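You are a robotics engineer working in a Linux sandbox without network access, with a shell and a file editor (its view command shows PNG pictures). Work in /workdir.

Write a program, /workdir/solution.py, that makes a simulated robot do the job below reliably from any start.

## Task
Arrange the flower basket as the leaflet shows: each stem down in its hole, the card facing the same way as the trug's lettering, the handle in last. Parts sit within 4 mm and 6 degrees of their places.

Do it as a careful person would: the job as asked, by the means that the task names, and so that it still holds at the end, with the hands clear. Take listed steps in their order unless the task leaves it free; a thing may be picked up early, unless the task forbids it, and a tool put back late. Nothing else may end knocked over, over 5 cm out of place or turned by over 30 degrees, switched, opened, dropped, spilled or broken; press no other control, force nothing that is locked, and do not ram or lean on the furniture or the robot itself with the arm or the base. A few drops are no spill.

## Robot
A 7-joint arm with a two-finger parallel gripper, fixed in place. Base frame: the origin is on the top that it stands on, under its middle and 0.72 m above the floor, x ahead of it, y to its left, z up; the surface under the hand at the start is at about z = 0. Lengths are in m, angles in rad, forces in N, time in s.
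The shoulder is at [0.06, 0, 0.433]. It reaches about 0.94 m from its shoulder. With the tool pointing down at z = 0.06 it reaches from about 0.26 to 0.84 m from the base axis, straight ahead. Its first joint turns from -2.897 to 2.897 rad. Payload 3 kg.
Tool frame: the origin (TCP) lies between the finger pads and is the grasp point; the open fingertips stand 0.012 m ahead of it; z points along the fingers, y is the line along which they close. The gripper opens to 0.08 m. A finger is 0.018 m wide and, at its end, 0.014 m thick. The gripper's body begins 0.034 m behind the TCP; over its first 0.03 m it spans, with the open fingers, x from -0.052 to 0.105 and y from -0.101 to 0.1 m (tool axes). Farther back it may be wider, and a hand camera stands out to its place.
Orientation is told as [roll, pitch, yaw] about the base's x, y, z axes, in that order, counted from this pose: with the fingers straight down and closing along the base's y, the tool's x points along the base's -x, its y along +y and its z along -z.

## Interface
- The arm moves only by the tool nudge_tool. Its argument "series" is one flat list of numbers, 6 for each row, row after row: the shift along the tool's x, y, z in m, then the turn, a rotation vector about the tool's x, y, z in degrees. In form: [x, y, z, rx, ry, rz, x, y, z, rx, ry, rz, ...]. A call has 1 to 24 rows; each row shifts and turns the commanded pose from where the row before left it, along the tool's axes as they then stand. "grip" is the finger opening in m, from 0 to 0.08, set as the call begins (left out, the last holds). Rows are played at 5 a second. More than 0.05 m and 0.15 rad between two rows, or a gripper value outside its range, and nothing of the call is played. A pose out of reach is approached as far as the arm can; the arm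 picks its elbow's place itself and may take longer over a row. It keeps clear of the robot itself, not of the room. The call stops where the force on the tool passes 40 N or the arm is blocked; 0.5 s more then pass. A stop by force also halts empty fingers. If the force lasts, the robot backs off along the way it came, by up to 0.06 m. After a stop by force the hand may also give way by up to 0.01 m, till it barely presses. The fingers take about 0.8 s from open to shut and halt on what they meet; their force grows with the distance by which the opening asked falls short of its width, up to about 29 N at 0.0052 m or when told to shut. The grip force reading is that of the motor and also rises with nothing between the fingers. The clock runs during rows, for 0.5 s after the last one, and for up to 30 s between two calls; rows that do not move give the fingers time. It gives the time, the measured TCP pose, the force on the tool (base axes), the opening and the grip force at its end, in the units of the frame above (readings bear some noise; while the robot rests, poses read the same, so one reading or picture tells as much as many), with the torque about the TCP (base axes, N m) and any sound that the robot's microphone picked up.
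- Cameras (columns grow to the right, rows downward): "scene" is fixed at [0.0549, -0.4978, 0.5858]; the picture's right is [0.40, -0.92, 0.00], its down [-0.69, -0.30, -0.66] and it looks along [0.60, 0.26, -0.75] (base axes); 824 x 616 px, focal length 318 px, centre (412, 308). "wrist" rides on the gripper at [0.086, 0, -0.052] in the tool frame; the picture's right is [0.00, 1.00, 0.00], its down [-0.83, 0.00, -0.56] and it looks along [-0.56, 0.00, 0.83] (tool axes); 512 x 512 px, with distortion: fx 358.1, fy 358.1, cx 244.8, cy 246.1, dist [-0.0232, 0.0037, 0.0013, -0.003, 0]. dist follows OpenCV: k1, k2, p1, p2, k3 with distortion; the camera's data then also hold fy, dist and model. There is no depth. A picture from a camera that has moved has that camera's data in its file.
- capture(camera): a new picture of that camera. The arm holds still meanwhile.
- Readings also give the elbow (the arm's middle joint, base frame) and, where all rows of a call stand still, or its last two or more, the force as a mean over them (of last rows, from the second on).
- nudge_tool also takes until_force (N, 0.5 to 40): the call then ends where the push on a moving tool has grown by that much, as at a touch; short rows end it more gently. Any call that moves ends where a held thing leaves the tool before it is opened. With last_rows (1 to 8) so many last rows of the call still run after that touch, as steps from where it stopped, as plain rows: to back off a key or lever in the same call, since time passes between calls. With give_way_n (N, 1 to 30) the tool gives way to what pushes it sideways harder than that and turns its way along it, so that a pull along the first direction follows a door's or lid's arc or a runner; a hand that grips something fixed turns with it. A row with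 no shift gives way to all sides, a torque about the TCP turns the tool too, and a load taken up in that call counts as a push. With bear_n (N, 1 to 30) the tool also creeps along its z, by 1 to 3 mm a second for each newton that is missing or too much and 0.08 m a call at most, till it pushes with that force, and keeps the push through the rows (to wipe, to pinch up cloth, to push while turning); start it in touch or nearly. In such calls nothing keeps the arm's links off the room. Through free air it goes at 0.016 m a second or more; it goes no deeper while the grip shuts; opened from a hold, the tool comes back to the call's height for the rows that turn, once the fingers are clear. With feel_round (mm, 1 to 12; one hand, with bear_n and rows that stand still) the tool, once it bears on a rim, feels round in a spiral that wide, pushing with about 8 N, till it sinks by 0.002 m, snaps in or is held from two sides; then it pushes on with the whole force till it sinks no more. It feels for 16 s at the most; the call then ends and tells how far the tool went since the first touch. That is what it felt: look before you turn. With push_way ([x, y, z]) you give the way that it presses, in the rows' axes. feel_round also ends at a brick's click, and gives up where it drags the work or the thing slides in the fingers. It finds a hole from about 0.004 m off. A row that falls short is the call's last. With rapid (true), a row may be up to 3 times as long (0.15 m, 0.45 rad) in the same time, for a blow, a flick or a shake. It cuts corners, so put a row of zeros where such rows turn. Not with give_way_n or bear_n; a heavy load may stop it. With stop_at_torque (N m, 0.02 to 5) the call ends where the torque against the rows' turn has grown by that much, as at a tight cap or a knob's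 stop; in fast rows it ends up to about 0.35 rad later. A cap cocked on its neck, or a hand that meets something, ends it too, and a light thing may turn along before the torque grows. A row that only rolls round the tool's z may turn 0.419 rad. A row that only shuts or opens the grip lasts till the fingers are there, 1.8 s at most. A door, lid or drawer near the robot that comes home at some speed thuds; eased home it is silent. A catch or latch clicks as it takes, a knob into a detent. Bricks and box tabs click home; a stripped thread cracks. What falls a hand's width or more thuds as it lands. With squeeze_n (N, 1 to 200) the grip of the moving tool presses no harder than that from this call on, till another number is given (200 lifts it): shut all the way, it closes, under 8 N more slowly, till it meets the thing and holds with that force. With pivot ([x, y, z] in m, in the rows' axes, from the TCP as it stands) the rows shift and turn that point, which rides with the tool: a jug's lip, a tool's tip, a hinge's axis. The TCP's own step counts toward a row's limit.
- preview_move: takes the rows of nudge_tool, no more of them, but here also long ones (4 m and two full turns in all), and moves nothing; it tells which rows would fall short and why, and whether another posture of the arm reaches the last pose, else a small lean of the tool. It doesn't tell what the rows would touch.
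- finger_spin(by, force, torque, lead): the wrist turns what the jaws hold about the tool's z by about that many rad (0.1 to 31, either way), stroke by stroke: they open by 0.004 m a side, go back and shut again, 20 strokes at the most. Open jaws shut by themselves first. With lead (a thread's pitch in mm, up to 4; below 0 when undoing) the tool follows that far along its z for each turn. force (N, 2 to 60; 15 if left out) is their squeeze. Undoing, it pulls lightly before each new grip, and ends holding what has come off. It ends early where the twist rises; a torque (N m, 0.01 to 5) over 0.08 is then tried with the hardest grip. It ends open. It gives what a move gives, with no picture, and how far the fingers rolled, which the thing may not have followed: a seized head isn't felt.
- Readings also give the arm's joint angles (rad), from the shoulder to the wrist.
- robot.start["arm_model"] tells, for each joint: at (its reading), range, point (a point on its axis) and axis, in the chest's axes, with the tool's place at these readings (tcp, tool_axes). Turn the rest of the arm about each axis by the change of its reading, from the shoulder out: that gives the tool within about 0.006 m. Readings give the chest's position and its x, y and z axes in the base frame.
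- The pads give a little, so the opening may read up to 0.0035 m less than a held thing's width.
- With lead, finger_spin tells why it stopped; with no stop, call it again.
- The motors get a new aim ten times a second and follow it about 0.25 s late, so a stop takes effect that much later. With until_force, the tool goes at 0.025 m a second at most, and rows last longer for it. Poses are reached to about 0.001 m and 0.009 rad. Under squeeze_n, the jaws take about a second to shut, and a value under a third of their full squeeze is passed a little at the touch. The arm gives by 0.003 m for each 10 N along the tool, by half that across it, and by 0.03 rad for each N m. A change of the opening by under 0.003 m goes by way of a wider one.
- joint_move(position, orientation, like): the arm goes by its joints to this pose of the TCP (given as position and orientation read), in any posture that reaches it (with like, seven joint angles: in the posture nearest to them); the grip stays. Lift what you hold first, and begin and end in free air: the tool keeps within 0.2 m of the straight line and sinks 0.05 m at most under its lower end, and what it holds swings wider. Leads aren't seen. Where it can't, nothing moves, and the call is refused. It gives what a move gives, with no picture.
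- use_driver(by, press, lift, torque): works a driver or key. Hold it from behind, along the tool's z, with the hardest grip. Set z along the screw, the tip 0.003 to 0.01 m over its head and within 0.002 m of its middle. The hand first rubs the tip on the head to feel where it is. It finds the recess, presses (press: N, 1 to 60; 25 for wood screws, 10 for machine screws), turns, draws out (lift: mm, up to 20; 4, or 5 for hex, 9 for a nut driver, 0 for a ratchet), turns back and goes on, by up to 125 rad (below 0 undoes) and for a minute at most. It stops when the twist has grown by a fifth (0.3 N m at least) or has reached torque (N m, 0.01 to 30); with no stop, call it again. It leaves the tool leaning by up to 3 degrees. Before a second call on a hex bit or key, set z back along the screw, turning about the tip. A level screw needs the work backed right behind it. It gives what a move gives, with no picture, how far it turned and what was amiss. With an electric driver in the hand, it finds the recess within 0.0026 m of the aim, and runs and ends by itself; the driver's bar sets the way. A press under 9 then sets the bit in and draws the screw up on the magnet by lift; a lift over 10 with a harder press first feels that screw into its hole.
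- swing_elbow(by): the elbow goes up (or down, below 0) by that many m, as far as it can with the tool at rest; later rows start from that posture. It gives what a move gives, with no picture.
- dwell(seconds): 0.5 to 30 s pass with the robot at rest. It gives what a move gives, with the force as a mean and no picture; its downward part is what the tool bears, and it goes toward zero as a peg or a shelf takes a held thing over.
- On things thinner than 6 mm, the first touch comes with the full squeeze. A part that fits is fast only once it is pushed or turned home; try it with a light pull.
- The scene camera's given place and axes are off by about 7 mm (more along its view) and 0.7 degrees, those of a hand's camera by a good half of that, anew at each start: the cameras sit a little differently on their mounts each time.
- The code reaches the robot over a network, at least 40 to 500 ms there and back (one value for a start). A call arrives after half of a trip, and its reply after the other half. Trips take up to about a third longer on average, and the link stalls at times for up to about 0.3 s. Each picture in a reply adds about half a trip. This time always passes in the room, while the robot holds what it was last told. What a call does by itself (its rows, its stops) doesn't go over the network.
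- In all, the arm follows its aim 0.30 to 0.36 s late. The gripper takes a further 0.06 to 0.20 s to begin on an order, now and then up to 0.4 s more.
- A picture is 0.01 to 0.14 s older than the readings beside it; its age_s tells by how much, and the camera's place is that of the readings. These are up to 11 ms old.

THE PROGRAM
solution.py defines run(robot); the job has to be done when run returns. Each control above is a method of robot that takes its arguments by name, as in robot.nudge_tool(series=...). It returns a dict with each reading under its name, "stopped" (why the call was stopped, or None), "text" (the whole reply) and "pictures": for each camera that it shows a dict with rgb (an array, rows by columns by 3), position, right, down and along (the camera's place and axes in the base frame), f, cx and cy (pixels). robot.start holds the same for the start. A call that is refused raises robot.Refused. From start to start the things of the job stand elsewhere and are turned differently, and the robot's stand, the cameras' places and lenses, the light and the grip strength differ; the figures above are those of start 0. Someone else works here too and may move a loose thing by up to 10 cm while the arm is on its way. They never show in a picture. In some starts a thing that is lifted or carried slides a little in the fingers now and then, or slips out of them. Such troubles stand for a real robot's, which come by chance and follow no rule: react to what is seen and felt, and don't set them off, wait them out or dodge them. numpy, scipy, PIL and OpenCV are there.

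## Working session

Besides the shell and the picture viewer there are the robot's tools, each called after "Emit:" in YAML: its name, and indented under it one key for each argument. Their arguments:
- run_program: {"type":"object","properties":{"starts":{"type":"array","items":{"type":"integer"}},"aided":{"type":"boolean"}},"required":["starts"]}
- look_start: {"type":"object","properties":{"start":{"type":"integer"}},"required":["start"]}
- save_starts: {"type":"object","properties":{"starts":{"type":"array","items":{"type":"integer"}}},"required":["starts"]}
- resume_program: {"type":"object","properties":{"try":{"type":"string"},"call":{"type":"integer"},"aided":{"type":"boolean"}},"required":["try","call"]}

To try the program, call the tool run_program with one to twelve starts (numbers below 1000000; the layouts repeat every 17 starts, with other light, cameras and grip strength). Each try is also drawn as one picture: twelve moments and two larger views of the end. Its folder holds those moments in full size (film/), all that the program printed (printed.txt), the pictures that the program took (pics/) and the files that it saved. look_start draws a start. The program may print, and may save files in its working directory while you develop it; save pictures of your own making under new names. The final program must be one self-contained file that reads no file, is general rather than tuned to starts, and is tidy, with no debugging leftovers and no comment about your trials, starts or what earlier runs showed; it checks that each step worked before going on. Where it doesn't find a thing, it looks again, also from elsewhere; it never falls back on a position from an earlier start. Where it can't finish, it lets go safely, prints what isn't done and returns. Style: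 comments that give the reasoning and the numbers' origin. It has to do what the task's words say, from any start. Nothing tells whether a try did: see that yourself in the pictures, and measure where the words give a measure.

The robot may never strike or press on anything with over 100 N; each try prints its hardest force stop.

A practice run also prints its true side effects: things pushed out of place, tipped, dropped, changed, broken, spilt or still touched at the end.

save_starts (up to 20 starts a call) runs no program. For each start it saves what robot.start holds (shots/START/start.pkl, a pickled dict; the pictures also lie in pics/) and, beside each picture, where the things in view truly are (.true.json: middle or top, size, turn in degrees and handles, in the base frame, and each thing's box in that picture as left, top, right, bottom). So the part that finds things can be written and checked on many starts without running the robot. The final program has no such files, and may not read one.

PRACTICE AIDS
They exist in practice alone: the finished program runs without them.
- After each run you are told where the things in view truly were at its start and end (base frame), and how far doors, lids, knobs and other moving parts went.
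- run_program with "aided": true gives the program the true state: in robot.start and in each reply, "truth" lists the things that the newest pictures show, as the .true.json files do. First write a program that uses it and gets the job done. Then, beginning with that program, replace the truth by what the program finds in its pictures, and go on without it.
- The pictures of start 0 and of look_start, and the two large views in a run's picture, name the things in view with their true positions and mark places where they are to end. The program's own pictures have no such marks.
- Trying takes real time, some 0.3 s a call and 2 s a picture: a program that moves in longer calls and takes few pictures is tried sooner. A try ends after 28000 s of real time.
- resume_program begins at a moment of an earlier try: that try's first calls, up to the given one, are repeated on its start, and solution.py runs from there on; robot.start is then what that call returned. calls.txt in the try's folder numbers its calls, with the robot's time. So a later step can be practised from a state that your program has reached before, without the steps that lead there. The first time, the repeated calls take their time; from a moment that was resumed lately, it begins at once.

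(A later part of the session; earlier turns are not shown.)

```bash
cd /workdir; cat parts/30_*
```

```text
# ---------------------------------------------------------------------------------------------
# The arm: its kinematics, ways between poses, and the calls that move it.
# ---------------------------------------------------------------------------------------------

OPEN = 0.08
SWING_ROOMS = (0.025, 0.012)  # to leave round a move by the joints: as a rule, and in a tight corner
Exit = namedtuple("Exit", "length joints tool")


class Chain:
    """Forward and inverse kinematics from the arm model that the robot gives."""

    SPARE = 0.06  # rad to keep from a joint's ends; the model is good to about 0.01 rad

    def __init__(self, start):
        model = start["arm_model"]
        chest = pose(start["chest position"], np.transpose(start["chest axes"]))
        self.rest = np.array(model["at"])
        self.low, self.high = np.transpose(model["range"])
        self.axes = unit(np.array(model["axis"]) @ chest[:3, :3].T)
        self.points = carry(chest, model["point"])
        self.tool = chest @ pose(model["tcp"], np.transpose(model["tool_axes"]))
        self.crosses = np.cross(np.eye(3), self.axes[:, None])
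        # Balls round the links, each with the joint it rides on: upper arm, elbow, forearm,
        # wrist. The forearm's flat half and the wrist's cap lie on the right of the arm.
        shoulder, upper, elbow, wrist = self.points[1:5]
        left, along = self.axes[5], self.axes[4]
        self.links = [(2, rod((shoulder + upper) / 2, upper, 0.07)),
                      (3, rod(elbow - 0.05 * self.axes[3], elbow + 0.05 * self.axes[3], 0.07)),
                      (4, rod(wrist - 0.33 * along, wrist - 0.2 * along, 0.065)),
                      (4, rod(wrist - 0.2 * along - 0.05 * left, wrist - 0.08 * left, 0.045)),
                      (5, rod(wrist - 0.07 * left, wrist, 0.058))]

    def motions(self, joints):
        """How each link has moved from the model's posture: n x 7 poses."""
        angle = (joints - self.rest)[..., None, None]
        rotation = np.eye(3) + np.sin(angle) * self.crosses \
            + (1 - np.cos(angle)) * (self.crosses @ self.crosses)
        result = pose(self.points - (rotation @ self.points[..., None])[..., 0], rotation)
        for joint in range(1, 7):
            result[:, joint] = result[:, joint - 1] @ result[:, joint]
        return result

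    def forward(self, joints):
        return self.motions(joints)[:, 6] @ self.tool

    def link_balls(self, joints):
        moved = self.motions(joints)
        middles = np.concatenate([carry(moved[:, j], balls[:, :3]) for j, balls in self.links], 1)
        return middles, np.concatenate([balls[:, 3] for _, balls in self.links])

    def spare(self, joints):
        return np.minimum(joints - self.low, self.high - joints).min(-1)

    def strain(self, joints):
        """A cost that is low for postures with the elbow up and all joints off their ends."""
        near = np.maximum(0.45 - np.minimum(joints - self.low, self.high - joints), 0)
        return 6 * (near ** 2).sum(-1) + 0.12 * joints[..., 2] ** 2 + 0.04 * joints[..., 4] ** 2 \
            + 2 * np.maximum(0.7 - joints[..., 3], 0)

    def solve(self, joints, tools, rounds, ease=0.0):
        """Damped least-squares steps toward the tool poses, and whether each got there. With
        ease the elbow also swings to less strain; without, it moves least, as the robot's does."""
        for _ in range(rounds):
            moved = self.motions(joints)
            now = moved[:, 6] @ self.tool
            axes = (moved[..., :3, :3] @ self.axes[..., None])[..., 0]
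            points = (moved[..., :3, :3] @ self.points[..., None])[..., 0] + moved[..., :3, 3]
            # Turns count as the shift they cause 0.3 m away.
            columns = np.concatenate([np.cross(axes, now[:, None, :3, 3] - points), 0.3 * axes], -1)
            turn = turn_of(tools[:, :3, :3] @ np.swapaxes(now[:, :3, :3], 1, 2))
            error = np.concatenate([tools[:, :3, 3] - now[:, :3, 3], 0.3 * turn], -1)
            push = np.maximum(0.45 - (joints - self.low), 0) - np.maximum(0.45 - (self.high - joints), 0)
            wish = ease * (3 * push - joints * (0, 0, 0.12, 0, 0.04, 0, 0))
            rows = np.swapaxes(columns, 1, 2)
            damping = (2e-5 + 0.05 * (error ** 2).sum(-1))[:, None, None] * np.eye(6)
            wanted = error[..., None] - rows @ wish[..., None]
            step = wish + (columns @ np.linalg.solve(rows @ columns + damping, wanted))[..., 0]
            step /= np.maximum(np.abs(step).max(-1, keepdims=True) / 0.5, 1)
            joints = np.clip(joints + step, self.low + self.SPARE, self.high - self.SPARE)
        length, angle = gap_between(self.forward(joints), tools)
        return joints, (length < 0.0015) & (angle < 0.01)

    def postures(self, tools, now):
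        """Postures for each tool pose, from several first guesses: n x guesses x 7, and which hold."""
        shapes = np.array([(0, 0.2, 0, 2.2, 0, 0.8, 0), (0.6, 0.3, -0.7, 2.2, 1.2, 1.0, 0),
                           (-0.6, 0.3, 0.7, 2.2, -1.2, 1.0, 0), (0.9, 0.6, -1.2, 2.3, -1.3, 0.8, 0),
                           (-0.9, 0.6, 1.2, 2.3, 1.3, 0.8, 0)])
        wrist = carry(tools, (0.0, 0.0, -0.2)) - self.points[0]
        guess = np.tile(shapes, (len(tools), 1, 1))
        guess[..., 0] += np.arctan2(wrist[:, 1], wrist[:, 0])[:, None]
        guess = np.concatenate([guess, np.tile(now, (len(tools), 1, 1))], 1).reshape(-1, 7)
        goals = np.repeat(tools, len(shapes) + 1, 0)
        # The last joint starts at the roll that fits best, taken within its range.
        left = np.swapaxes(self.forward(guess)[:, :3, :3], 1, 2) @ goals[:, :3, :3]
        roll = guess[:, 6] + np.arctan2(left[:, 1, 0] - left[:, 0, 1], left[:, 0, 0] + left[:, 1, 1])
        middle = (self.low[6] + self.high[6]) / 2
        guess[:, 6] = (roll - middle + np.pi) % (2 * np.pi) - np.pi + middle
        joints, _ = self.solve(np.clip(guess, self.low, self.high), goals, 22, ease=0.35)
        joints, good = self.solve(joints, goals, 5)
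        return joints.reshape(len(tools), -1, 7), good.reshape(len(tools), -1)

    def track(self, joints, way):
        """The postures along a row of close poses, or None if the arm cannot follow it."""
        result, joints = [], joints[None]
        for tool in way:
            after, good = self.solve(joints, tool[None], 3)
            if not good[0] or np.abs(after - joints).max() > 0.45:
                return None
            joints = after
            result.append(joints[0])
        return np.array(result)


class Arm:
    """The robot, with its last readings and the pose that it was last told."""

    def __init__(self, robot):
        self.robot, self.chain = robot, Chain(robot.start)
        self.load = NO_BALLS  # what the hand holds, in the tool's axes
        self.chance = np.random.default_rng(0)
        self._read(robot.start)
        self.aim, self.opening = self.tool, self.width

    def _read(self, reply):
        rotation = Rotation.from_euler("xyz", reply["orientation"]).as_matrix() @ TOOL_DOWN
        self.tool = pose(reply["position"], rotation)
        self.joints = np.array(reply["joint angles"])
        self.width, self.force = reply["grip_width"], np.array(reply["wrist_force"])
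        self.stopped = reply["stopped"]

    # -- Calls ---------------------------------------------------------------------------------

    def _play(self, way, rest=1, **options):
        """Plays close poses as rows, then rests; tells whether the tool got there unhindered."""
        way = np.concatenate([way, np.repeat(way[-1:], rest, 0)])
        for first in range(0, len(way), 24):
            part = way[first:first + 24]
            steps = inverse(np.concatenate([self.aim[None], part[:-1]])) @ part
            rows = np.column_stack([steps[:, :3, 3], np.degrees(turn_of(steps[:, :3, :3]))])
            self._read(self.robot.nudge_tool(series=rows.round(6).ravel().tolist(), **options))
            self.aim = part[-1]
            if self.stopped:
                break
        length, angle = gap_between(self.aim, self.tool)
        if self.stopped or length > 0.006 or angle > 0.04:
            self.aim = self.tool
            return False
        return True

    def line(self, *stops, step=0.035, **options):
        """Goes straight from stop to stop at step m a row (a row lasts 0.2 s)."""
        corners = [self.aim, *stops]
        turn = min(0.13, 4 * step)
        return self._play(np.concatenate([straight(a, b, step, turn)
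                                          for a, b in zip(corners, corners[1:])]), **options)

    def shift(self, offset, **options):
        return self.line(shifted(self.aim, offset), **options)

    def trim(self, goal, point):
        """Brings the tool to goal, as judged at a point that rides with it. Joint friction leaves
        about 0.7 mm after any move, and a full correction overshoots, so it makes 70 % at a time."""
        for _ in range(4):
            at = carry(self.tool, point)
            shift, turn = carry(goal, point) - at, turn_of(goal[:3, :3] @ self.tool[:3, :3].T)
            if norm(shift * (1, 1, 0.5)) < 0.0004 and norm(turn) < 0.004:
                break
            self.line(pose(at + 0.7 * shift, spin(0.7 * turn)) @ pose(-at) @ self.aim)

    def grip(self, opening, **options):
        """Sets the opening and waits for the fingers; returns the width that they then read."""
        self.opening = float(np.clip(opening, 0, OPEN))
        self._play(self.aim[None], rest=0, grip=self.opening, **options)
        return self.width

    def swing(self, joints, tool):
        """Goes by the joints to a pose; tells whether it got there in the posture asked."""
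        with warnings.catch_warnings(action="ignore"):  # at a pitch of 90 degrees any roll will do
            angles = Rotation.from_matrix(tool[:3, :3] @ TOOL_DOWN).as_euler("xyz")
        try:
            self._read(self.robot.joint_move(position=tool[:3, 3].tolist(),
                                             orientation=angles.tolist(), like=joints.tolist()))
        except self.robot.Refused:
            return False
        arrived = not self.stopped and gap_between(tool, self.tool)[0] < 0.006
        self.aim = tool if arrived else self.tool
        return arrived

    # -- Ways ----------------------------------------------------------------------------------

    def body_gap(self, joints, obstacles):
        """What is left between the arm's links and the obstacles, beyond the room they need."""
        middles, radii = self.chain.link_balls(joints)
        others = Obstacles(shape for shape in obstacles.shapes if shape is not STAND)
        gap = (others.point_gap(middles) - radii).min(1) - ARM_ROOM
        # Only the forearm and the wrist can swing down to the stand.
        far = len(self.chain.links[0][1]) + len(self.chain.links[1][1])
        to_stand = (Obstacles([STAND]).point_gap(middles[:, far:]) - radii[far:]).min(1)
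        return np.minimum(gap, to_stand)

    def _gaps(self, tools, joints, obstacles):
        hand = hand_boxes(max(self.opening, self.width))
        return np.minimum.reduce([obstacles.hand_gap(tools, hand), self.body_gap(joints, obstacles),
                                  obstacles.load_gap(tools, self.load)])

    def _straight_way(self, joints, start, end, obstacles, room):
        """The posture after a straight move that keeps room from the obstacles, else None.
        Near an end that is itself closer than that, the move only has to come no closer."""
        way = np.concatenate([start[None], straight(start, end, 0.015, 0.08)])
        from_start, to_end = (norm(way[:, :3, 3] - each[:3, 3]) for each in (start, end))

        def keeps_off(gaps):
            need = np.minimum(min(gaps[0], 0.001) + 0.06 * from_start, min(gaps[-1], 0.001) + 0.06 * to_end)
            return (gaps >= np.minimum(need - 0.001, room)).all()

        if not keeps_off(obstacles.hand_gap(way, hand_boxes(max(self.opening, self.width)))) \
                or not keeps_off(obstacles.load_gap(way, self.load)):
            return None
        postures = self.chain.track(joints, way)
        return postures[-1] if postures is not None and keeps_off(self.body_gap(postures, obstacles)) else None

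    def _swing_clear(self, start, end, obstacles, room):
        count = int(np.abs(end - start).max() / (2 * room)) + 2  # a link's end goes up to 0.9 m a rad
        postures = np.linspace(start, end, count)
        return all(self._gaps(self.chain.forward(part), part, obstacles).min() > room
                   for part in (postures[len(postures) // 9::len(postures) // 4 + 1], postures))

    def _legs(self, start, end):
        """A swing as legs. The robot refuses one that strays 0.2 m from the line or dips 0.05 m,
        so those are split."""
        tools = self.chain.forward(np.linspace(start, end, 21))
        places = tools[:, :3, 3]
        if norm(places - np.linspace(places[0], places[-1], 21)).max() < 0.13 \
                and places[:, 2].min() > min(places[0, 2], places[-1, 2]) - 0.03:
            return [(end, tools[-1])]
        return self._legs(start, (start + end) / 2) + self._legs((start + end) / 2, end)

    def holding(self, width, load):
        """The arm as it would be with another opening and load, to plan with."""
        other = copy.copy(self)
        other.opening, other.width, other.load = width, width, load
        return other

    def exits(self, joints, tool, obstacles, room=SWING_ROOMS[0]):
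        """Yields the Exits to free air that lie straight from a pose, nearest first. Up is tried
        first, then back, then aslant."""
        inward = unit((self.chain.points[0] - tool[:3, 3]) * (1, 1, 0))
        inward *= np.clip(4 * norm((tool[:3, 3] - self.chain.points[0])[:2]) - 1.8, -0.4, 0.6)
        ways = unit([UP, UP - 0.4 * tool[:3, 2], UP + inward, -tool[:3, 2], *cone(0.6, 1.1, count=8)])
        hand = hand_boxes(max(self.opening, self.width))
        for length in (0.0, 0.07, 0.14, 0.22, 0.32):
            ends = shifted(tool, length * ways[:None if length else 1])
            ends = ends[np.minimum(obstacles.hand_gap(ends, hand), obstacles.load_gap(ends, self.load)) > room + 0.002]
            for end in ends:
                after = self._straight_way(joints, tool, end, obstacles, 0.008)
                if after is not None and self._gaps(end[None], after[None], obstacles)[0] > room + 0.002:
                    yield Exit(length, after, end)
                    break

    def lowest(self, tool):
        """The height of the lowest point of the hand and its load at a pose."""
        middles, halves, _ = hand_boxes(max(self.opening, self.width))
        return tool[2, 3] + min((middles @ tool[2, :3] - halves @ np.abs(tool[2, :3])).min(),
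                                (self.load[:, :3] @ tool[2, :3] - self.load[:, 3]).min(initial=0))

    def withdraw(self, obstacles, height=0.0):
        """Goes straight out to free air, and on up, if it can, till the hand is well over a height."""
        _, joints, end = next(self.exits(self.joints, self.aim, obstacles), (0, self.joints, self.aim))
        stops, lack = [end], height + 0.04 - self.lowest(end)
        for rise in np.array([1, 0.6, 0.3] if lack > 0.005 and height else []) * lack:
            after = self._straight_way(joints, end, shifted(end, rise * UP), obstacles, 0.012)
            if after is not None and self.chain.strain(after) < self.chain.strain(joints) + 0.4 \
                    and self._gaps(shifted(end, rise * UP)[None], after[None], obstacles)[0] > 0.027:
                stops.append(shifted(end, rise * UP))
                break
        if gap_between(self.aim, stops[-1])[0] > 0.001:
            self.line(*stops, step=0.025)

    def _branches(self, tree, other, obstacles, room):
        """New ways for a tree of ways, roomiest first. Each goes on from the nearest way's end
        toward one of the other tree's ends, or toward a posture with the hand high."""
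        ends, theirs = (np.array([way[-1] for way in each]) for each in (tree, other))
        aims = np.concatenate([each[self.chance.integers(len(each), size=12)] for each in (ends, theirs)])
        aims[::2, 1:6] = -0.3, 0, 2.2, 0, 1.2
        aims += self.chance.normal(0, 0.4, aims.shape)
        aims = np.clip(aims, self.chain.low + 0.1, self.chain.high - 0.1)
        nearest = norm(aims[:, None] - ends).argmin(1)
        steps = aims - ends[nearest]
        steps *= 1.8 * room / np.abs(steps).max(1, keepdims=True)
        rays = ends[nearest, None] + np.arange(1, 11)[:, None] * steps[:, None]
        flat = rays.reshape(-1, 7)
        gaps = self._gaps(self.chain.forward(flat), flat, obstacles).reshape(len(rays), -1)
        gaps[self.chain.spare(rays) < 0.05] = -1
        last = np.cumprod(gaps > room, 1).sum(1) - 1
        return [tree[nearest[index]] + [rays[index, last[index]]]
                for index in np.argsort(-gaps[np.arange(len(rays)), last]) if last[index] > 1]

    def _roam(self, firsts, lasts, obstacles, room):
        """Postures to swing through from one of firsts to one of lasts, or None. Random trees
        grow from both sides till they meet; then the way's corners are cut."""
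        trees = [[[each] for each in side] for side in (firsts, lasts)]
        for side in (0, 1) * 15:
            tree, other = trees[side], trees[1 - side]
            new = self._branches(tree, other, obstacles, room)
            tree += new
            for way in new[:3]:
                meets = min(other, key=lambda each: norm(each[-1] - way[-1]))
                if self._swing_clear(way[-1], meets[-1], obstacles, room):
                    whole, kept = (way + meets[::-1])[::1 - 2 * side], [0]
                    while kept[-1] < len(whole) - 1:
                        kept += [next((later for later in range(len(whole) - 1, kept[-1] + 1, -1)
                                       if self._swing_clear(whole[kept[-1]], whole[later], obstacles, room)),
                                      kept[-1] + 1)]
                    return [whole[index] for index in kept]
        return None

    def route(self, joints, tool, obstacles, onward=()):
        """Legs to a pose, each (posture or None for a straight move, pose); None if there is no
        way. A straight move is taken if the arm can also follow the onward poses after it."""
        length, angle = gap_between(self.aim, tool)
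        if length < 0.35 and angle < 1.7:
            after = self._straight_way(self.joints, self.aim, tool, obstacles, 0.012)
            if after is not None and self.chain.strain(after) < self.chain.strain(joints) + 0.3 \
                    and self.follows(after, [tool, *onward], obstacles) is not None:
                return [(None, tool)]
        for room in SWING_ROOMS:
            sides = [list(self.exits(*each, obstacles, room)) for each in ((self.joints, self.aim), (joints, tool))]
            pairs = sorted(itertools.product(*sides), key=lambda pair: pair[0].length + pair[1].length)
            way = next(([out.joints, into.joints] for out, into in pairs
                        if self._swing_clear(out.joints, into.joints, obstacles, room)), None)
            if pairs and not way:
                way = self._roam(*([each.joints for each in side] for side in sides), obstacles, room)
            if way:
                out, into = next((out, into) for out, into in pairs if out.joints is way[0] and into.joints is way[-1])
                legs = [leg for a, b in zip(way, way[1:]) for leg in self._legs(a, b)]
                return [(None, out.tool)] * (out.length > 0) + legs[:-1] + [(into.joints, into.tool)] \
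                    + [(None, tool)] * (into.length > 0)
        return None

    def follows(self, joints, stops, obstacles):
        """The posture after going straight through some stops with the links clear, else None."""
        way = [stops[0][None]] + [straight(a, b, 0.02, 0.1) for a, b in zip(stops, stops[1:])]
        postures = self.chain.track(joints, np.concatenate(way))
        return postures[-1] if postures is not None and self.body_gap(postures, obstacles).min() > 0 else None

    def travel(self, legs, obstacles):
        """Goes along a route; tells whether it got to the end. Where the robot will not swing, as
        close to itself or to the table, the tool goes as much of that way in rows as it can."""
        for joints, tool in legs:
            if not (self.line(tool) if joints is None else self.swing(joints, tool)):
                if joints is not None and not self.stopped:
                    tools = self.chain.forward(np.linspace(self.joints, joints, 13))[1:]
                    count = next((count for count in (12, 8, 5, 3)
                                  if self.follows(self.joints, [self.aim, *tools[:count]], obstacles) is not None), 0)
                    if count:
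                        self.line(*tools[:count])
                return False
        return True

    def reachable(self, tools, obstacles, effort=0.1):
        """For each pose the best posture and its cost (infinite where there is none)."""
        joints, good = self.chain.postures(tools, self.joints)
        cost = self.chain.strain(joints) + effort * np.abs(joints - self.joints).max(-1)
        gap = np.full(good.shape, -1.0)
        gap[good] = self.body_gap(joints[good], obstacles)
        cost = np.where(gap > 0, cost + 20 * np.maximum(0.02 - gap, 0), np.inf)
        best = cost.argmin(1)
        return joints[np.arange(len(tools)), best], cost.min(1)

    def go_to_any(self, tools, costs, obstacles, height):
        """Goes to the cheapest of some poses that is clear, within reach and over a height, if
        there is one. It keeps over that height on the way too, unless it cannot rise to it."""
        wider = Obstacles(obstacles.shapes + [slab(height)])
        self.withdraw(obstacles, height)
        on_the_way = wider if self.lowest(self.aim) > height + 0.03 else obstacles
        gap = np.minimum(wider.hand_gap(tools, hand_boxes(max(self.opening, self.width))),
                         wider.load_gap(tools, self.load))
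        costs = np.where(gap > 0.015, costs + 10 * np.maximum(0.03 - gap, 0), np.inf)
        order = cheapest(costs)
        for first in range(0, min(len(order), 400), 80):
            batch = order[first:first + 80]
            joints, strain = self.reachable(tools[batch], wider)
            for best in cheapest(costs[batch] + strain)[:3]:
                legs = self.route(joints[best], tools[batch[best]], on_the_way)
                if legs is not None and self.travel(legs, on_the_way):
                    return True
        return False
```

```bash
cd /workdir; cat parts/40_* parts/50_* parts/60_* parts/65_*
```

```text
# ---------------------------------------------------------------------------------------------
# Pictures: where their pixels look, and what colour they are.
# ---------------------------------------------------------------------------------------------

# Hue, how far it may be off, and the least and most saturation of each material, read from
# pictures with the colour cast taken out. The table and the walls stay under 0.1 of saturation.
COLOURS = {"blue": (205, 18, 0.16, 2), "green": (120, 66, 0.05, 2), "wood": (28, 13, 0.25, 0.78),
           "yellow": (44, 12, 0.62, 2), "purple": (272, 24, 0.20, 2), "pink": (334, 14, 0.20, 0.58),
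           "red": (353, 11, 0.55, 2)}


def ramp(values, level, width):
    """Goes from 0 to 1 as values pass level, over width."""
    return np.clip((values - level) / width + 0.5, 0, 1)


class Camera:
    """What is learnt about one camera in this run: its colour cast and its mounting error."""

    def __init__(self):
        self.error, self.balance = np.eye(4), None

    def learn_colours(self, rgb):
        """Takes the darker greys of a picture for the table."""
        pixels = rgb[::4, ::4].reshape(-1, 3) + 1.0
        top = pixels.max(1)
        grey = pixels[(pixels.min(1) > 0.72 * top) & (top > 30)]
        grey = grey[grey[:, 1] < 1.5 * np.percentile(grey[:, 1], 15)]
        self.balance = np.median(grey[:, 1:2] / grey, 0)


class Picture:
    """A picture with its lens's distortion taken out."""

    def __init__(self, data, camera):
        self.camera, self.focal, self.masks = camera, data["f"], {}
        self.lens = np.array([[data["f"], 0, data["cx"]], [0, data.get("fy", data["f"]), data["cy"]], [0, 0, 1]])
        axes = np.column_stack([data["right"], data["down"], data["along"]])
        self.given = pose(data["position"], Rotation.from_matrix(axes).as_matrix())
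        rgb = np.ascontiguousarray(data["rgb"], np.uint8)
        source = cv2.initUndistortRectifyMap(self.lens, np.array(data.get("dist", np.zeros(5)), float),
                                             None, self.lens, rgb.shape[1::-1], cv2.CV_32FC1)
        self.rgb = cv2.remap(rgb, *source, cv2.INTER_CUBIC, borderMode=cv2.BORDER_REPLICATE)
        self.clear = np.full(rgb.shape[:2], 255, np.uint8)  # 0 where the fingers are
        if camera.balance is None:
            camera.learn_colours(self.rgb)

    @property
    def frame(self):
        return self.given @ self.camera.error

    @property
    def eye(self):
        return self.frame[:3, 3]

    def pixels(self, points):
        """Where points fall in the picture; outside it if they are behind the camera."""
        frame = self.frame
        scaled = self.lens @ frame[:3, :3].T @ (np.reshape(points, (-1, 3)) - frame[:3, 3]).T
        pixels = np.where(scaled[2] > 0.005, scaled[:2] / np.maximum(scaled[2], 0.005), -1000)
        return np.clip(pixels, -3000, 3000).T.reshape(np.shape(points)[:-1] + (2,))

    def rays(self, pixels):
        scaled = np.column_stack([pixels, np.ones(len(pixels))])
        return unit(scaled @ np.linalg.inv(self.lens).T) @ self.frame[:3, :3].T

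    def scale(self, points):
        """Pixels to a metre at these points."""
        return self.focal / np.maximum((points - self.eye) @ self.frame[:3, 2], 0.01)

    def blank(self, points):
        """Leaves out the part of the picture that a convex body covers, with 4 pixels to spare."""
        along = self.frame[:3, 2]
        ahead = points + np.maximum(0.01 - (points - self.eye) @ along, 0)[:, None] * along
        hull = cv2.convexHull(self.pixels(ahead).round().astype(np.int32))
        cv2.fillConvexPoly(self.clear, hull, 0)
        cv2.polylines(self.clear, [hull], True, 0, 8)

    def shows(self, pixels):
        return self.sample(self.clear, pixels) > 0.99

    @staticmethod
    def sample(image, pixels):
        """An image's values between its pixels, with 255 as 1; 0 outside it."""
        count = pixels.size // 2
        rows = np.zeros((count // 4096 + 1, min(count + 1, 4096), 2), np.float32)  # remap's size limit
        rows.reshape(-1, 2)[:count] = pixels.reshape(-1, 2)
        values = cv2.remap(image, rows, None, cv2.INTER_LINEAR).reshape(-1, *image.shape[2:])
        return values[:count].reshape(pixels.shape[:-1] + image.shape[2:]) / np.float32(255)

    def balanced(self):
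        """The picture without its colour cast, smoothed just enough to quiet the grain."""
        return cv2.GaussianBlur(self.rgb * self.camera.balance.astype(np.float32), (0, 0), 0.7) + 3

    def mask(self, colour):
        """How well each pixel fits a colour, from 0 to 255."""
        if not self.masks:
            rgb = self.balanced()
            hue, saturation, value = cv2.split(cv2.cvtColor(rgb, cv2.COLOR_RGB2HSV))
            fits = {name: ramp(-np.abs((hue - middle + 180) % 360 - 180), -off, 6)
                    * ramp(saturation, least, 0.1) * ramp(-saturation, -most, 0.1)
                    for name, (middle, off, least, most) in COLOURS.items()}
            # A thin stem blurs into its ground. Grey, wood and the trug's blue all have their
            # green halfway between their red and blue, so any more than that is the stem's.
            fits["green"] *= ramp(1 - (rgb[..., 0] + rgb[..., 2]) / (2 * rgb[..., 1]), 0.11, 0.1)
            # The light varies more than twofold over the table, so paper and petals are told by
            # being greyish and brighter than what is round them, or by lying on wood. In the shade
            # the card takes on the board's colour, up to a saturation of 0.31; wood's is over 0.4.
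            around = cv2.blur(cv2.erode(cv2.blur(value, (7, 7)), np.ones((15, 15))), (51, 51))
            bright = ramp(value / around + 0.5 * cv2.blur(fits["wood"], (41, 41)), 1.5, 0.3)
            for name, most in (("pale", 0.3), ("card", 0.355)):
                fits[name] = bright * ramp(-saturation, -most, 0.07) * (1 - fits["blue"]) * (1 - fits["green"])
            self.masks = {name: (255 * fit).astype(np.uint8) for name, fit in fits.items()}
        return self.masks[colour]

# ---------------------------------------------------------------------------------------------
# A first, rough map: where on the table there are things at all.
# ---------------------------------------------------------------------------------------------

CELL = 0.01
_LINE = np.arange(-1.1, 1.1, CELL)
GROUND = np.stack([*np.meshgrid(_LINE, _LINE, indexing="ij"), np.zeros((len(_LINE),) * 2)], -1)


def disc(radius):
    return cv2.getStructuringElement(cv2.MORPH_ELLIPSE, (2 * radius + 1,) * 2)


def coloured_ground(picture):
    """The cells of GROUND under big coloured things that have dark, grey table round them.
    That leaves out the leaflet's prints and whatever lies on the wooden table next door."""
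    places = GROUND + 0.02 * UP
    pixels, way = picture.pixels(places), picture.eye - places
    seen = picture.shows(pixels) & (norm(way[..., :2]) < 2.2 * way[..., 2]) & (norm(GROUND) < 1.0)
    _, saturation, value = cv2.split(cv2.cvtColor(255 * picture.sample(picture.balanced(), pixels), cv2.COLOR_RGB2HSV))
    coloured = seen & (saturation > 0.27) & (value > 20)
    labels, count = ndimage.label(cv2.morphologyEx(coloured.astype(np.uint8), cv2.MORPH_OPEN, disc(2)))
    found = np.zeros_like(seen)
    for index in range(1, count + 1):
        blob = (labels == index).astype(np.uint8)
        rim = seen & (cv2.dilate(blob, disc(4)) > cv2.dilate(blob, disc(1)))
        dark = (saturation[rim] < 0.27) & (value[rim] < 1.1 * np.percentile(value[blob > 0], 80))
        if 0.007 < blob.sum() * CELL ** 2 < 0.25 and dark.sum() > 0.58 * rim.sum():
            found |= blob > 0
    return found


def fence(corners):
    """Walls round the convex hull of places known to be inside the room."""
    hull = cv2.convexHull(np.asarray(corners, np.float32)[:, :2].copy())
    hull = cv2.approxPolyDP(hull, 0.015, True)[:, 0].astype(float)
    walls = []
    for a, b in zip(hull, np.roll(hull, -1, 0)):
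        out = unit((b[1] - a[1], a[0] - b[0]))
        out *= np.sign(out @ (a - hull.mean(0)))
        walls.append(box(flat_pose(*a, np.arctan2(out[1], out[0])), (0, -3, -1), (1, 3, 2)))
    return Shape(walls)



# ---------------------------------------------------------------------------------------------
# Looking: bringing the hand's camera to where it sees a place.
# ---------------------------------------------------------------------------------------------


class Eyes:
    """Takes pictures, and keeps those of the hand's camera."""

    def __init__(self, robot, arm):
        self.robot, self.arm, self.pictures = robot, arm, []
        self.wrist, self.scene = Camera(), Camera()
        self.held = []  # the convex parts of what the hand holds, in the tool's axes
        first = Picture(robot.start["pictures"]["wrist"], Camera())
        self.mount = inverse(arm.tool) @ first.given

    def overview(self):
        return Picture(self.robot.capture(camera="scene")["pictures"]["scene"], self.scene)

    def shoot(self):
        return Picture(self.robot.capture(camera="wrist")["pictures"]["wrist"], self.wrist)

    def keep(self, picture):
        """Keeps the picture just taken as one of the table: the fingers and what they hold are left out."""
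        fingers = [corners(middle - half, middle + half) for middle, half, _ in zip(*hand_boxes(self.arm.width, body=False))]
        for points in fingers + self.held:
            picture.blank(carry(self.arm.tool, points))
        self.pictures.append(picture)
        return picture

    def snap(self):
        return self.keep(self.shoot())

    def look(self, target, directions, costs, distances, obstacles, height):
        """A picture of target from one of the directions, each with its cost, and from one of the
        distances, the first being best; None if the arm gets to none of them."""
        eyes = target + np.multiply.outer(distances, directions).reshape(-1, 3)
        cost = np.add.outer(0.25 * np.arange(len(distances)), costs).ravel()
        along = unit(target - eyes)
        right = unit(np.cross(along, (0.6, 0.8, 0.01)))
        axes = np.stack([right, np.cross(along, right), along], -1)
        rolls = spin(np.arange(12)[:, None] * np.pi / 6 * UP)
        tools = (pose(eyes[:, None], axes[:, None] @ rolls) @ inverse(self.mount)).reshape(-1, 4, 4)
        # Poses with the fingers pointing down are the easiest on the arm's wrist.
        cost = np.repeat(cost, len(rolls)) + 0.5 * (1 + tools[:, 2, 2]) \
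            + 0.05 * gap_between(self.arm.aim, tools)[1]
        return self.snap() if self.arm.go_to_any(tools, cost, obstacles, height) else None


# ---------------------------------------------------------------------------------------------
# The things of the job. Their measures were taken from calibrated pictures of the hand's camera.
# ---------------------------------------------------------------------------------------------

# A convex piece of one colour; its outline is checked every spacing m and counts by trust.
Part = namedtuple("Part", "colour points spacing trust", defaults=(0.004, 1.0))


@dataclass(eq=False)
class Kind:
    name: str
    parts: list        # what a fit sees
    shape: Shape       # what the hand keeps off
    marks: list        # for a search: each a colour, points that have it, and points that do not
    anchor: tuple      # where a search begins: colours, point, and radius (None: stands flat)
    turns: np.ndarray  # the orientations that a search tries
    end_on: tuple = (1, 0, 0)  # how badly it shows from along each of its axes
    writing: tuple = None      # half length, -y and z of its line of writing
    drum: tuple = None         # a flower's head: from z, to z, radius


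@dataclass(eq=False)
class Thing:
    kind: Kind
    frame: np.ndarray

    def shape(self, frame=None):
        frame = self.frame if frame is None else frame
        boxes, balls = self.kind.shape
        return Shape([(frame @ own, half) for own, half in boxes], carry_balls(frame, balls))

    def balls(self, tool):
        """The thing as balls in a tool's axes; each box is filled with them."""
        balls = [self.kind.shape.balls[::2]]
        for frame, half in self.kind.shape.boxes:
            radius = np.clip(half.min(), 0.003, 0.01)
            inner = lattice(*[np.linspace(-each, each, int(1.2 * each / radius) + 2)
                              for each in np.maximum(half - radius, 0)])
            balls.append(np.column_stack([carry(frame, inner), np.full(len(inner), radius)]))
        return carry_balls(inverse(tool) @ self.frame, np.concatenate(balls))

    @property
    def upright(self):
        return self.frame[2, 2] > 0.7

    @property
    def anchor(self):
        return carry(self.frame, self.kind.anchor[1])

    @property
    def points(self):
        return carry(self.frame, np.concatenate([part.points for part in self.kind.parts]))

    @property
    def middle(self):
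        return (self.points.min(0) + self.points.max(0)) / 2


def lattice(xs, ys, zs):
    return np.array(list(itertools.product(*map(np.atleast_1d, (xs, ys, zs)))), float)


def corners(low, high, bevel=0.0):
    middle, half = np.add(low, high) / 2, np.subtract(high, low) / 2
    insets = bevel * (1 - np.eye(3)) if bevel else np.zeros((1, 3))
    return (middle + lattice(*[(-1, 1)] * 3) * (half - insets[:, None])).reshape(-1, 3)


def lathe(*profile, count=20):
    """Rings round the z axis, each given as (z, radius) in mm."""
    ring = heading(np.arange(count) * 2 * np.pi / count)
    return np.concatenate([z * UP + radius * ring for z, radius in profile]) / 1000


def tube(start, end, radius):
    first, second = across(unit(np.subtract(end, start)))
    ring = lathe((0, 1000 * radius), count=12)[:, :2] @ np.array([first, second])
    return np.concatenate([start + ring, end + ring])


def stem(length):
    """A flower's stem or the card's pick: 3.9 mm thick, with a round tip."""
    return lathe((0.4, 1), (2, 1.95), (length, 1.95), count=12)


def rim(half_x, half_y, z):
    """Points round a rectangle."""
    return np.concatenate([lattice(half_x * np.linspace(-0.85, 0.85, 5), (-half_y, half_y), z),
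                           lattice((-half_x, half_x), half_y * np.linspace(-0.7, 0.7, 3), z)])


def solid(*spans):
    return [box(np.eye(4), low, high) for low, high in spans]


def yaws(step, whole=360):
    return spin(np.radians(np.arange(0, whole, step))[:, None] * UP)


ON_ITS_BACK = spin((-np.pi / 2, 0, 0))
STEM = 0.002

# The trug: origin under its middle, x along it, the lettering on its -y side.
TRUG_SPAN = (-0.1255, -0.0375, 0), (0.1255, 0.0375, 0.05)
TRUG = Kind("trug", [Part("blue", corners(*TRUG_SPAN))], Shape(solid(TRUG_SPAN)),
            [("blue", rim(0.118, 0.031, 0.048), rim(0.15, 0.062, 0.04))],
            (("blue", "green"), (0, 0, 0.045), None), yaws(6, 180), writing=(0.05, 0.0375, 0.026))
TRUG_FLOOR = 0.012

# The brick: origin under its middle, x along it; five holes in each of two rows.
BRICK_SPAN = (-0.1, -0.027, 0), (0.1, 0.027, 0.058)
BRICK = Kind("brick", [Part("green", corners(*BRICK_SPAN, 0.0012))], Shape(solid(BRICK_SPAN)),
             [("green", rim(0.092, 0.02, 0.05), rim(0.125, 0.052, 0.045))],
             (("green",), (0, 0, 0.05), None), yaws(6, 180))
BRICK_TOP, HOLE_PITCH, HOLE_ROW, HOLE_DEPTH = 0.058, 0.04, 0.016, 0.028

# The two boards: origin under the middle; the flowers' one has three rails, the other three blocks.
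BOARD_TOP = 0.008
BOARD_SPAN = (-0.145, -0.1, 0), (0.145, 0.1, BOARD_TOP)
RAILS = [((-half, y - 0.012, 0), (half, y + 0.012, 0.034))
         for half, y in ((0.117, -0.06), (0.117, 0.01), (0.062, 0.075))]
BLOCKS = [((x - 0.013, y - 0.013, 0), (x + 0.013, y + 0.013, 0.036))
          for x, y in ((-0.113, 0.07), (0.113, 0.07), (0, 0.023))]
RACK, BOARD = (Kind(name, [Part("wood", corners(*BOARD_SPAN), 0.008)], Shape(solid(BOARD_SPAN, *on_it)),
                    [("wood", rim(0.135, 0.09, 0.008), rim(0.165, 0.12, 0.008))],
                    (("wood", "green"), (0, 0, 0.008), None), yaws(6, 180))
               for name, on_it in (("flower board", RAILS), ("handle board", BLOCKS)))

# The leaflet: origin under the middle of its front foot, y toward the wall. It leans back.
LEAFLET_LEAN, LEAFLET_HALF, LEAFLET_HEIGHT, LEAFLET_DEPTH = 0.468, 0.21, 0.297, 0.193
SHEET = pose(rotation=spin((-LEAFLET_LEAN, 0, 0)))
LEAFLET = Kind(
    "leaflet", [Part("pale", carry(SHEET, lattice((-LEAFLET_HALF, LEAFLET_HALF), 0, (0, LEAFLET_HEIGHT))), 0.008)],
    Shape([box(SHEET, (-LEAFLET_HALF, -0.003, 0), (LEAFLET_HALF, 0.1, LEAFLET_HEIGHT + 0.003))]),
    [("pale", carry(SHEET, lattice(np.linspace(-0.2, 0.2, 12), 0, 0.012)), lattice(np.linspace(-0.2, 0.2, 12), -0.015, 0)),
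     *[("pale", *(carry(SHEET, lattice(side * x, 0, (0.015, 0.035, 0.055, 0.075))) for x in (0.198, 0.235)))
       for side in (-1, 1)]],
    (("pale",), (0, 0.006, 0.012), None), yaws(5))

# The handle: origin between the tips of its legs, x along its bar, z up.
LEG_X, BAR_Z, CANE, WRAP, WRAP_HALF, BEND = 0.113, 0.195, 0.005, 0.007, 0.036, 0.06
_ANGLES = np.linspace(0, np.pi / 2, 5)
_HALF_ARCH = np.array([(LEG_X, 0, 0.028), (LEG_X, 0, 0.08), *np.column_stack(
    [LEG_X - BEND + BEND * np.cos(_ANGLES), 0 * _ANGLES, BAR_Z - BEND + BEND * np.sin(_ANGLES)]),
    (WRAP_HALF, 0, BAR_Z)])
CANES = [(a * (side, 1, 1), b * (side, 1, 1)) for side in (-1, 1) for a, b in zip(_HALF_ARCH, _HALF_ARCH[1:])]
TIPS = [(np.array((x, 0, 0)), np.array((x, 0, 0.028))) for x in (-LEG_X, LEG_X)]
_WRAP = (-WRAP_HALF, 0, BAR_Z), (WRAP_HALF, 0, BAR_Z)
HANDLE = Kind(
    "handle", [Part("purple", tube(*_WRAP, WRAP), 0.002)] + [Part("wood", tube(a, b, CANE)) for a, b in CANES],
    Shape(balls=np.concatenate([rod(*_WRAP, WRAP)] + [rod(a, b, CANE + 0.001) for a, b in CANES + TIPS])),
    [("purple", lattice(np.linspace(-0.03, 0.03, 7), 0, BAR_Z),
      np.concatenate([lattice((-0.048, 0.048), 0, BAR_Z), lattice(0, (-0.02, 0.02), BAR_Z)])),
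     ("wood", np.array([(a + b) / 2 for a, b in CANES]), lattice((-0.14, 0.14), 0, (0.1, 0.17)))],
    (("purple",), (0, 0, BAR_Z), 0.018), np.concatenate([yaws(3, 180), yaws(3) @ ON_ITS_BACK]),
    end_on=(1.5, 0, 1.5))

# The card: origin at the tip of its pick, z up, the print on its -y side.
CARD_SPAN = (-0.02, -0.0026, 0.0455), (0.02, 0, 0.074)
CARD = Kind(
    "card", [Part("card", corners(*CARD_SPAN), 0.002), Part("wood", stem(45.5), 0.003)],
    Shape(solid(CARD_SPAN), rod((0, 0, STEM), (0, 0, 0.045), STEM)),
    [("card", lattice((-0.016, -0.009, 0.009, 0.016), -0.0013, (0.048, 0.06, 0.07)),
      np.concatenate([lattice((-0.028, 0.028), 0, (0.05, 0.068)), lattice((-0.012, 0.012), 0, (0.034, 0.084))])),
     ("wood", lattice(0, 0, (0.01, 0.02, 0.03, 0.038)), np.zeros((0, 3)))],
    (("card",), (0, 0, 0.06), 0.017), np.concatenate([yaws(6, 180), yaws(6) @ ON_ITS_BACK]),
    end_on=(1.5, 0, 2), writing=(0.016, 0.0026, 0.053))

# Flowers: origin at the stem's tip, z toward the head. A search tries 1500 even directions.
_RISE = np.linspace(-0.9999, 0.9999, 1500)
_AXES = heading(np.arange(1500) * 2.39996) * np.sqrt(1 - _RISE[:, None] ** 2) + _RISE[:, None] * UP
ANY_AXIS = spin(unit(np.cross(UP, _AXES)) * np.arccos(_RISE)[:, None])


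def flower(name, colours, calyx, head, drum):
    """A flower from the (z, radius) profiles of its calyx and its head, in mm. To the touch the
    head is a drum, given as (from z, to z, radius)."""
    neck, (widest, radius) = calyx[0][0], max(head, key=lambda ring: ring[1])
    middle = (head[0][0] + head[-1][0]) / 2
    parts = [Part("green", stem(neck), 0.002),
             Part(colours[0], lathe(*head), 0.002, 0.15), Part("green", lathe(*calyx), 0.002, 0.15)]
    along = np.linspace(3, calyx[-1][0], 12)
    inner = [(z, 0.7 * r) for z, r in head[1:] if r > 0.6 * radius]
    marks = [(colours[0], lathe(*inner, count=6), lathe((widest, 1.4 * radius + 6), count=8)),
             ("green", lattice(0, 0, along / 1000), lathe((along[3], 12), (along[6], 12), count=5))]
    balls = [rod((0, 0, STEM), (0, 0, neck / 1000), STEM)]
    low, high, wide = drum
    for z, r in calyx + [(z, wide) for z in np.linspace(low + 3, high - 3, (high - low) // 6)]:
        ring = lathe((z, max(r - 3, 0)), count=int(max(1, 1.3 * (r - 3))))
        balls.append(np.column_stack([ring, np.full(len(ring), 0.003)]))
    return Kind(name, parts, Shape(balls=np.concatenate(balls)), marks,
                (colours, (0, 0, middle / 1000), max(radius, 14) / 1000), ANY_AXIS, end_on=(0, 0, 2),
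                drum=np.array(drum) / 1000)


_ROSE = ([(46.5, 4), (51, 7)], [(52.5, 8), (56, 12), (60, 14.5), (66, 14), (69.5, 10.3), (71, 4)],
         (54, 72, 15))
RED_ROSE, PINK_ROSE = flower("red rose", ("red",), *_ROSE), flower("pink rose", ("pink",), *_ROSE)
DAISY = flower("daisy", ("pale", "yellow"), [(86.5, 4.5), (93, 7)],
               [(94, 5), (97, 13), (102, 19.5), (105, 18)], (95, 108, 20))
SUNFLOWER = flower("sunflower", ("yellow",), [(120.5, 4.5), (127, 7)],
                   [(128, 7), (131, 17), (136, 26.3), (138.5, 25)], (129, 142, 27))
LAVENDER = flower("lavender", ("purple",), [(87, 2.1), (89, 2.1)],
                  [(89, 3), (93, 7.4), (103, 7.1), (112, 6.7), (121, 6.1), (130, 5.3), (138, 4.6),
                   (142.5, 2.5)], (90, 145, 7))
ROSES = (RED_ROSE, PINK_ROSE)


def lying(kind, point, yaw, floor=0.0, tip_floor=0.0):
    """A flower that lies with its head at a point and its stem trailing behind a heading; its x
    points down. With no floor for the tip it balances level on its head, as roses do."""
    low, high, radius = kind.drum
    rise = 0 if tip_floor is None else np.arctan((floor + radius - tip_floor - STEM) / (low - STEM))
    rotation = spin(yaw * UP) @ spin((0, np.pi / 2 - rise, 0))
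    head = (point[0], point[1], floor + radius * np.cos(rise) + (high - low) / 2 * np.sin(rise))
    return pose(head, rotation) @ pose((0, 0, -(low + high) / 2))
```

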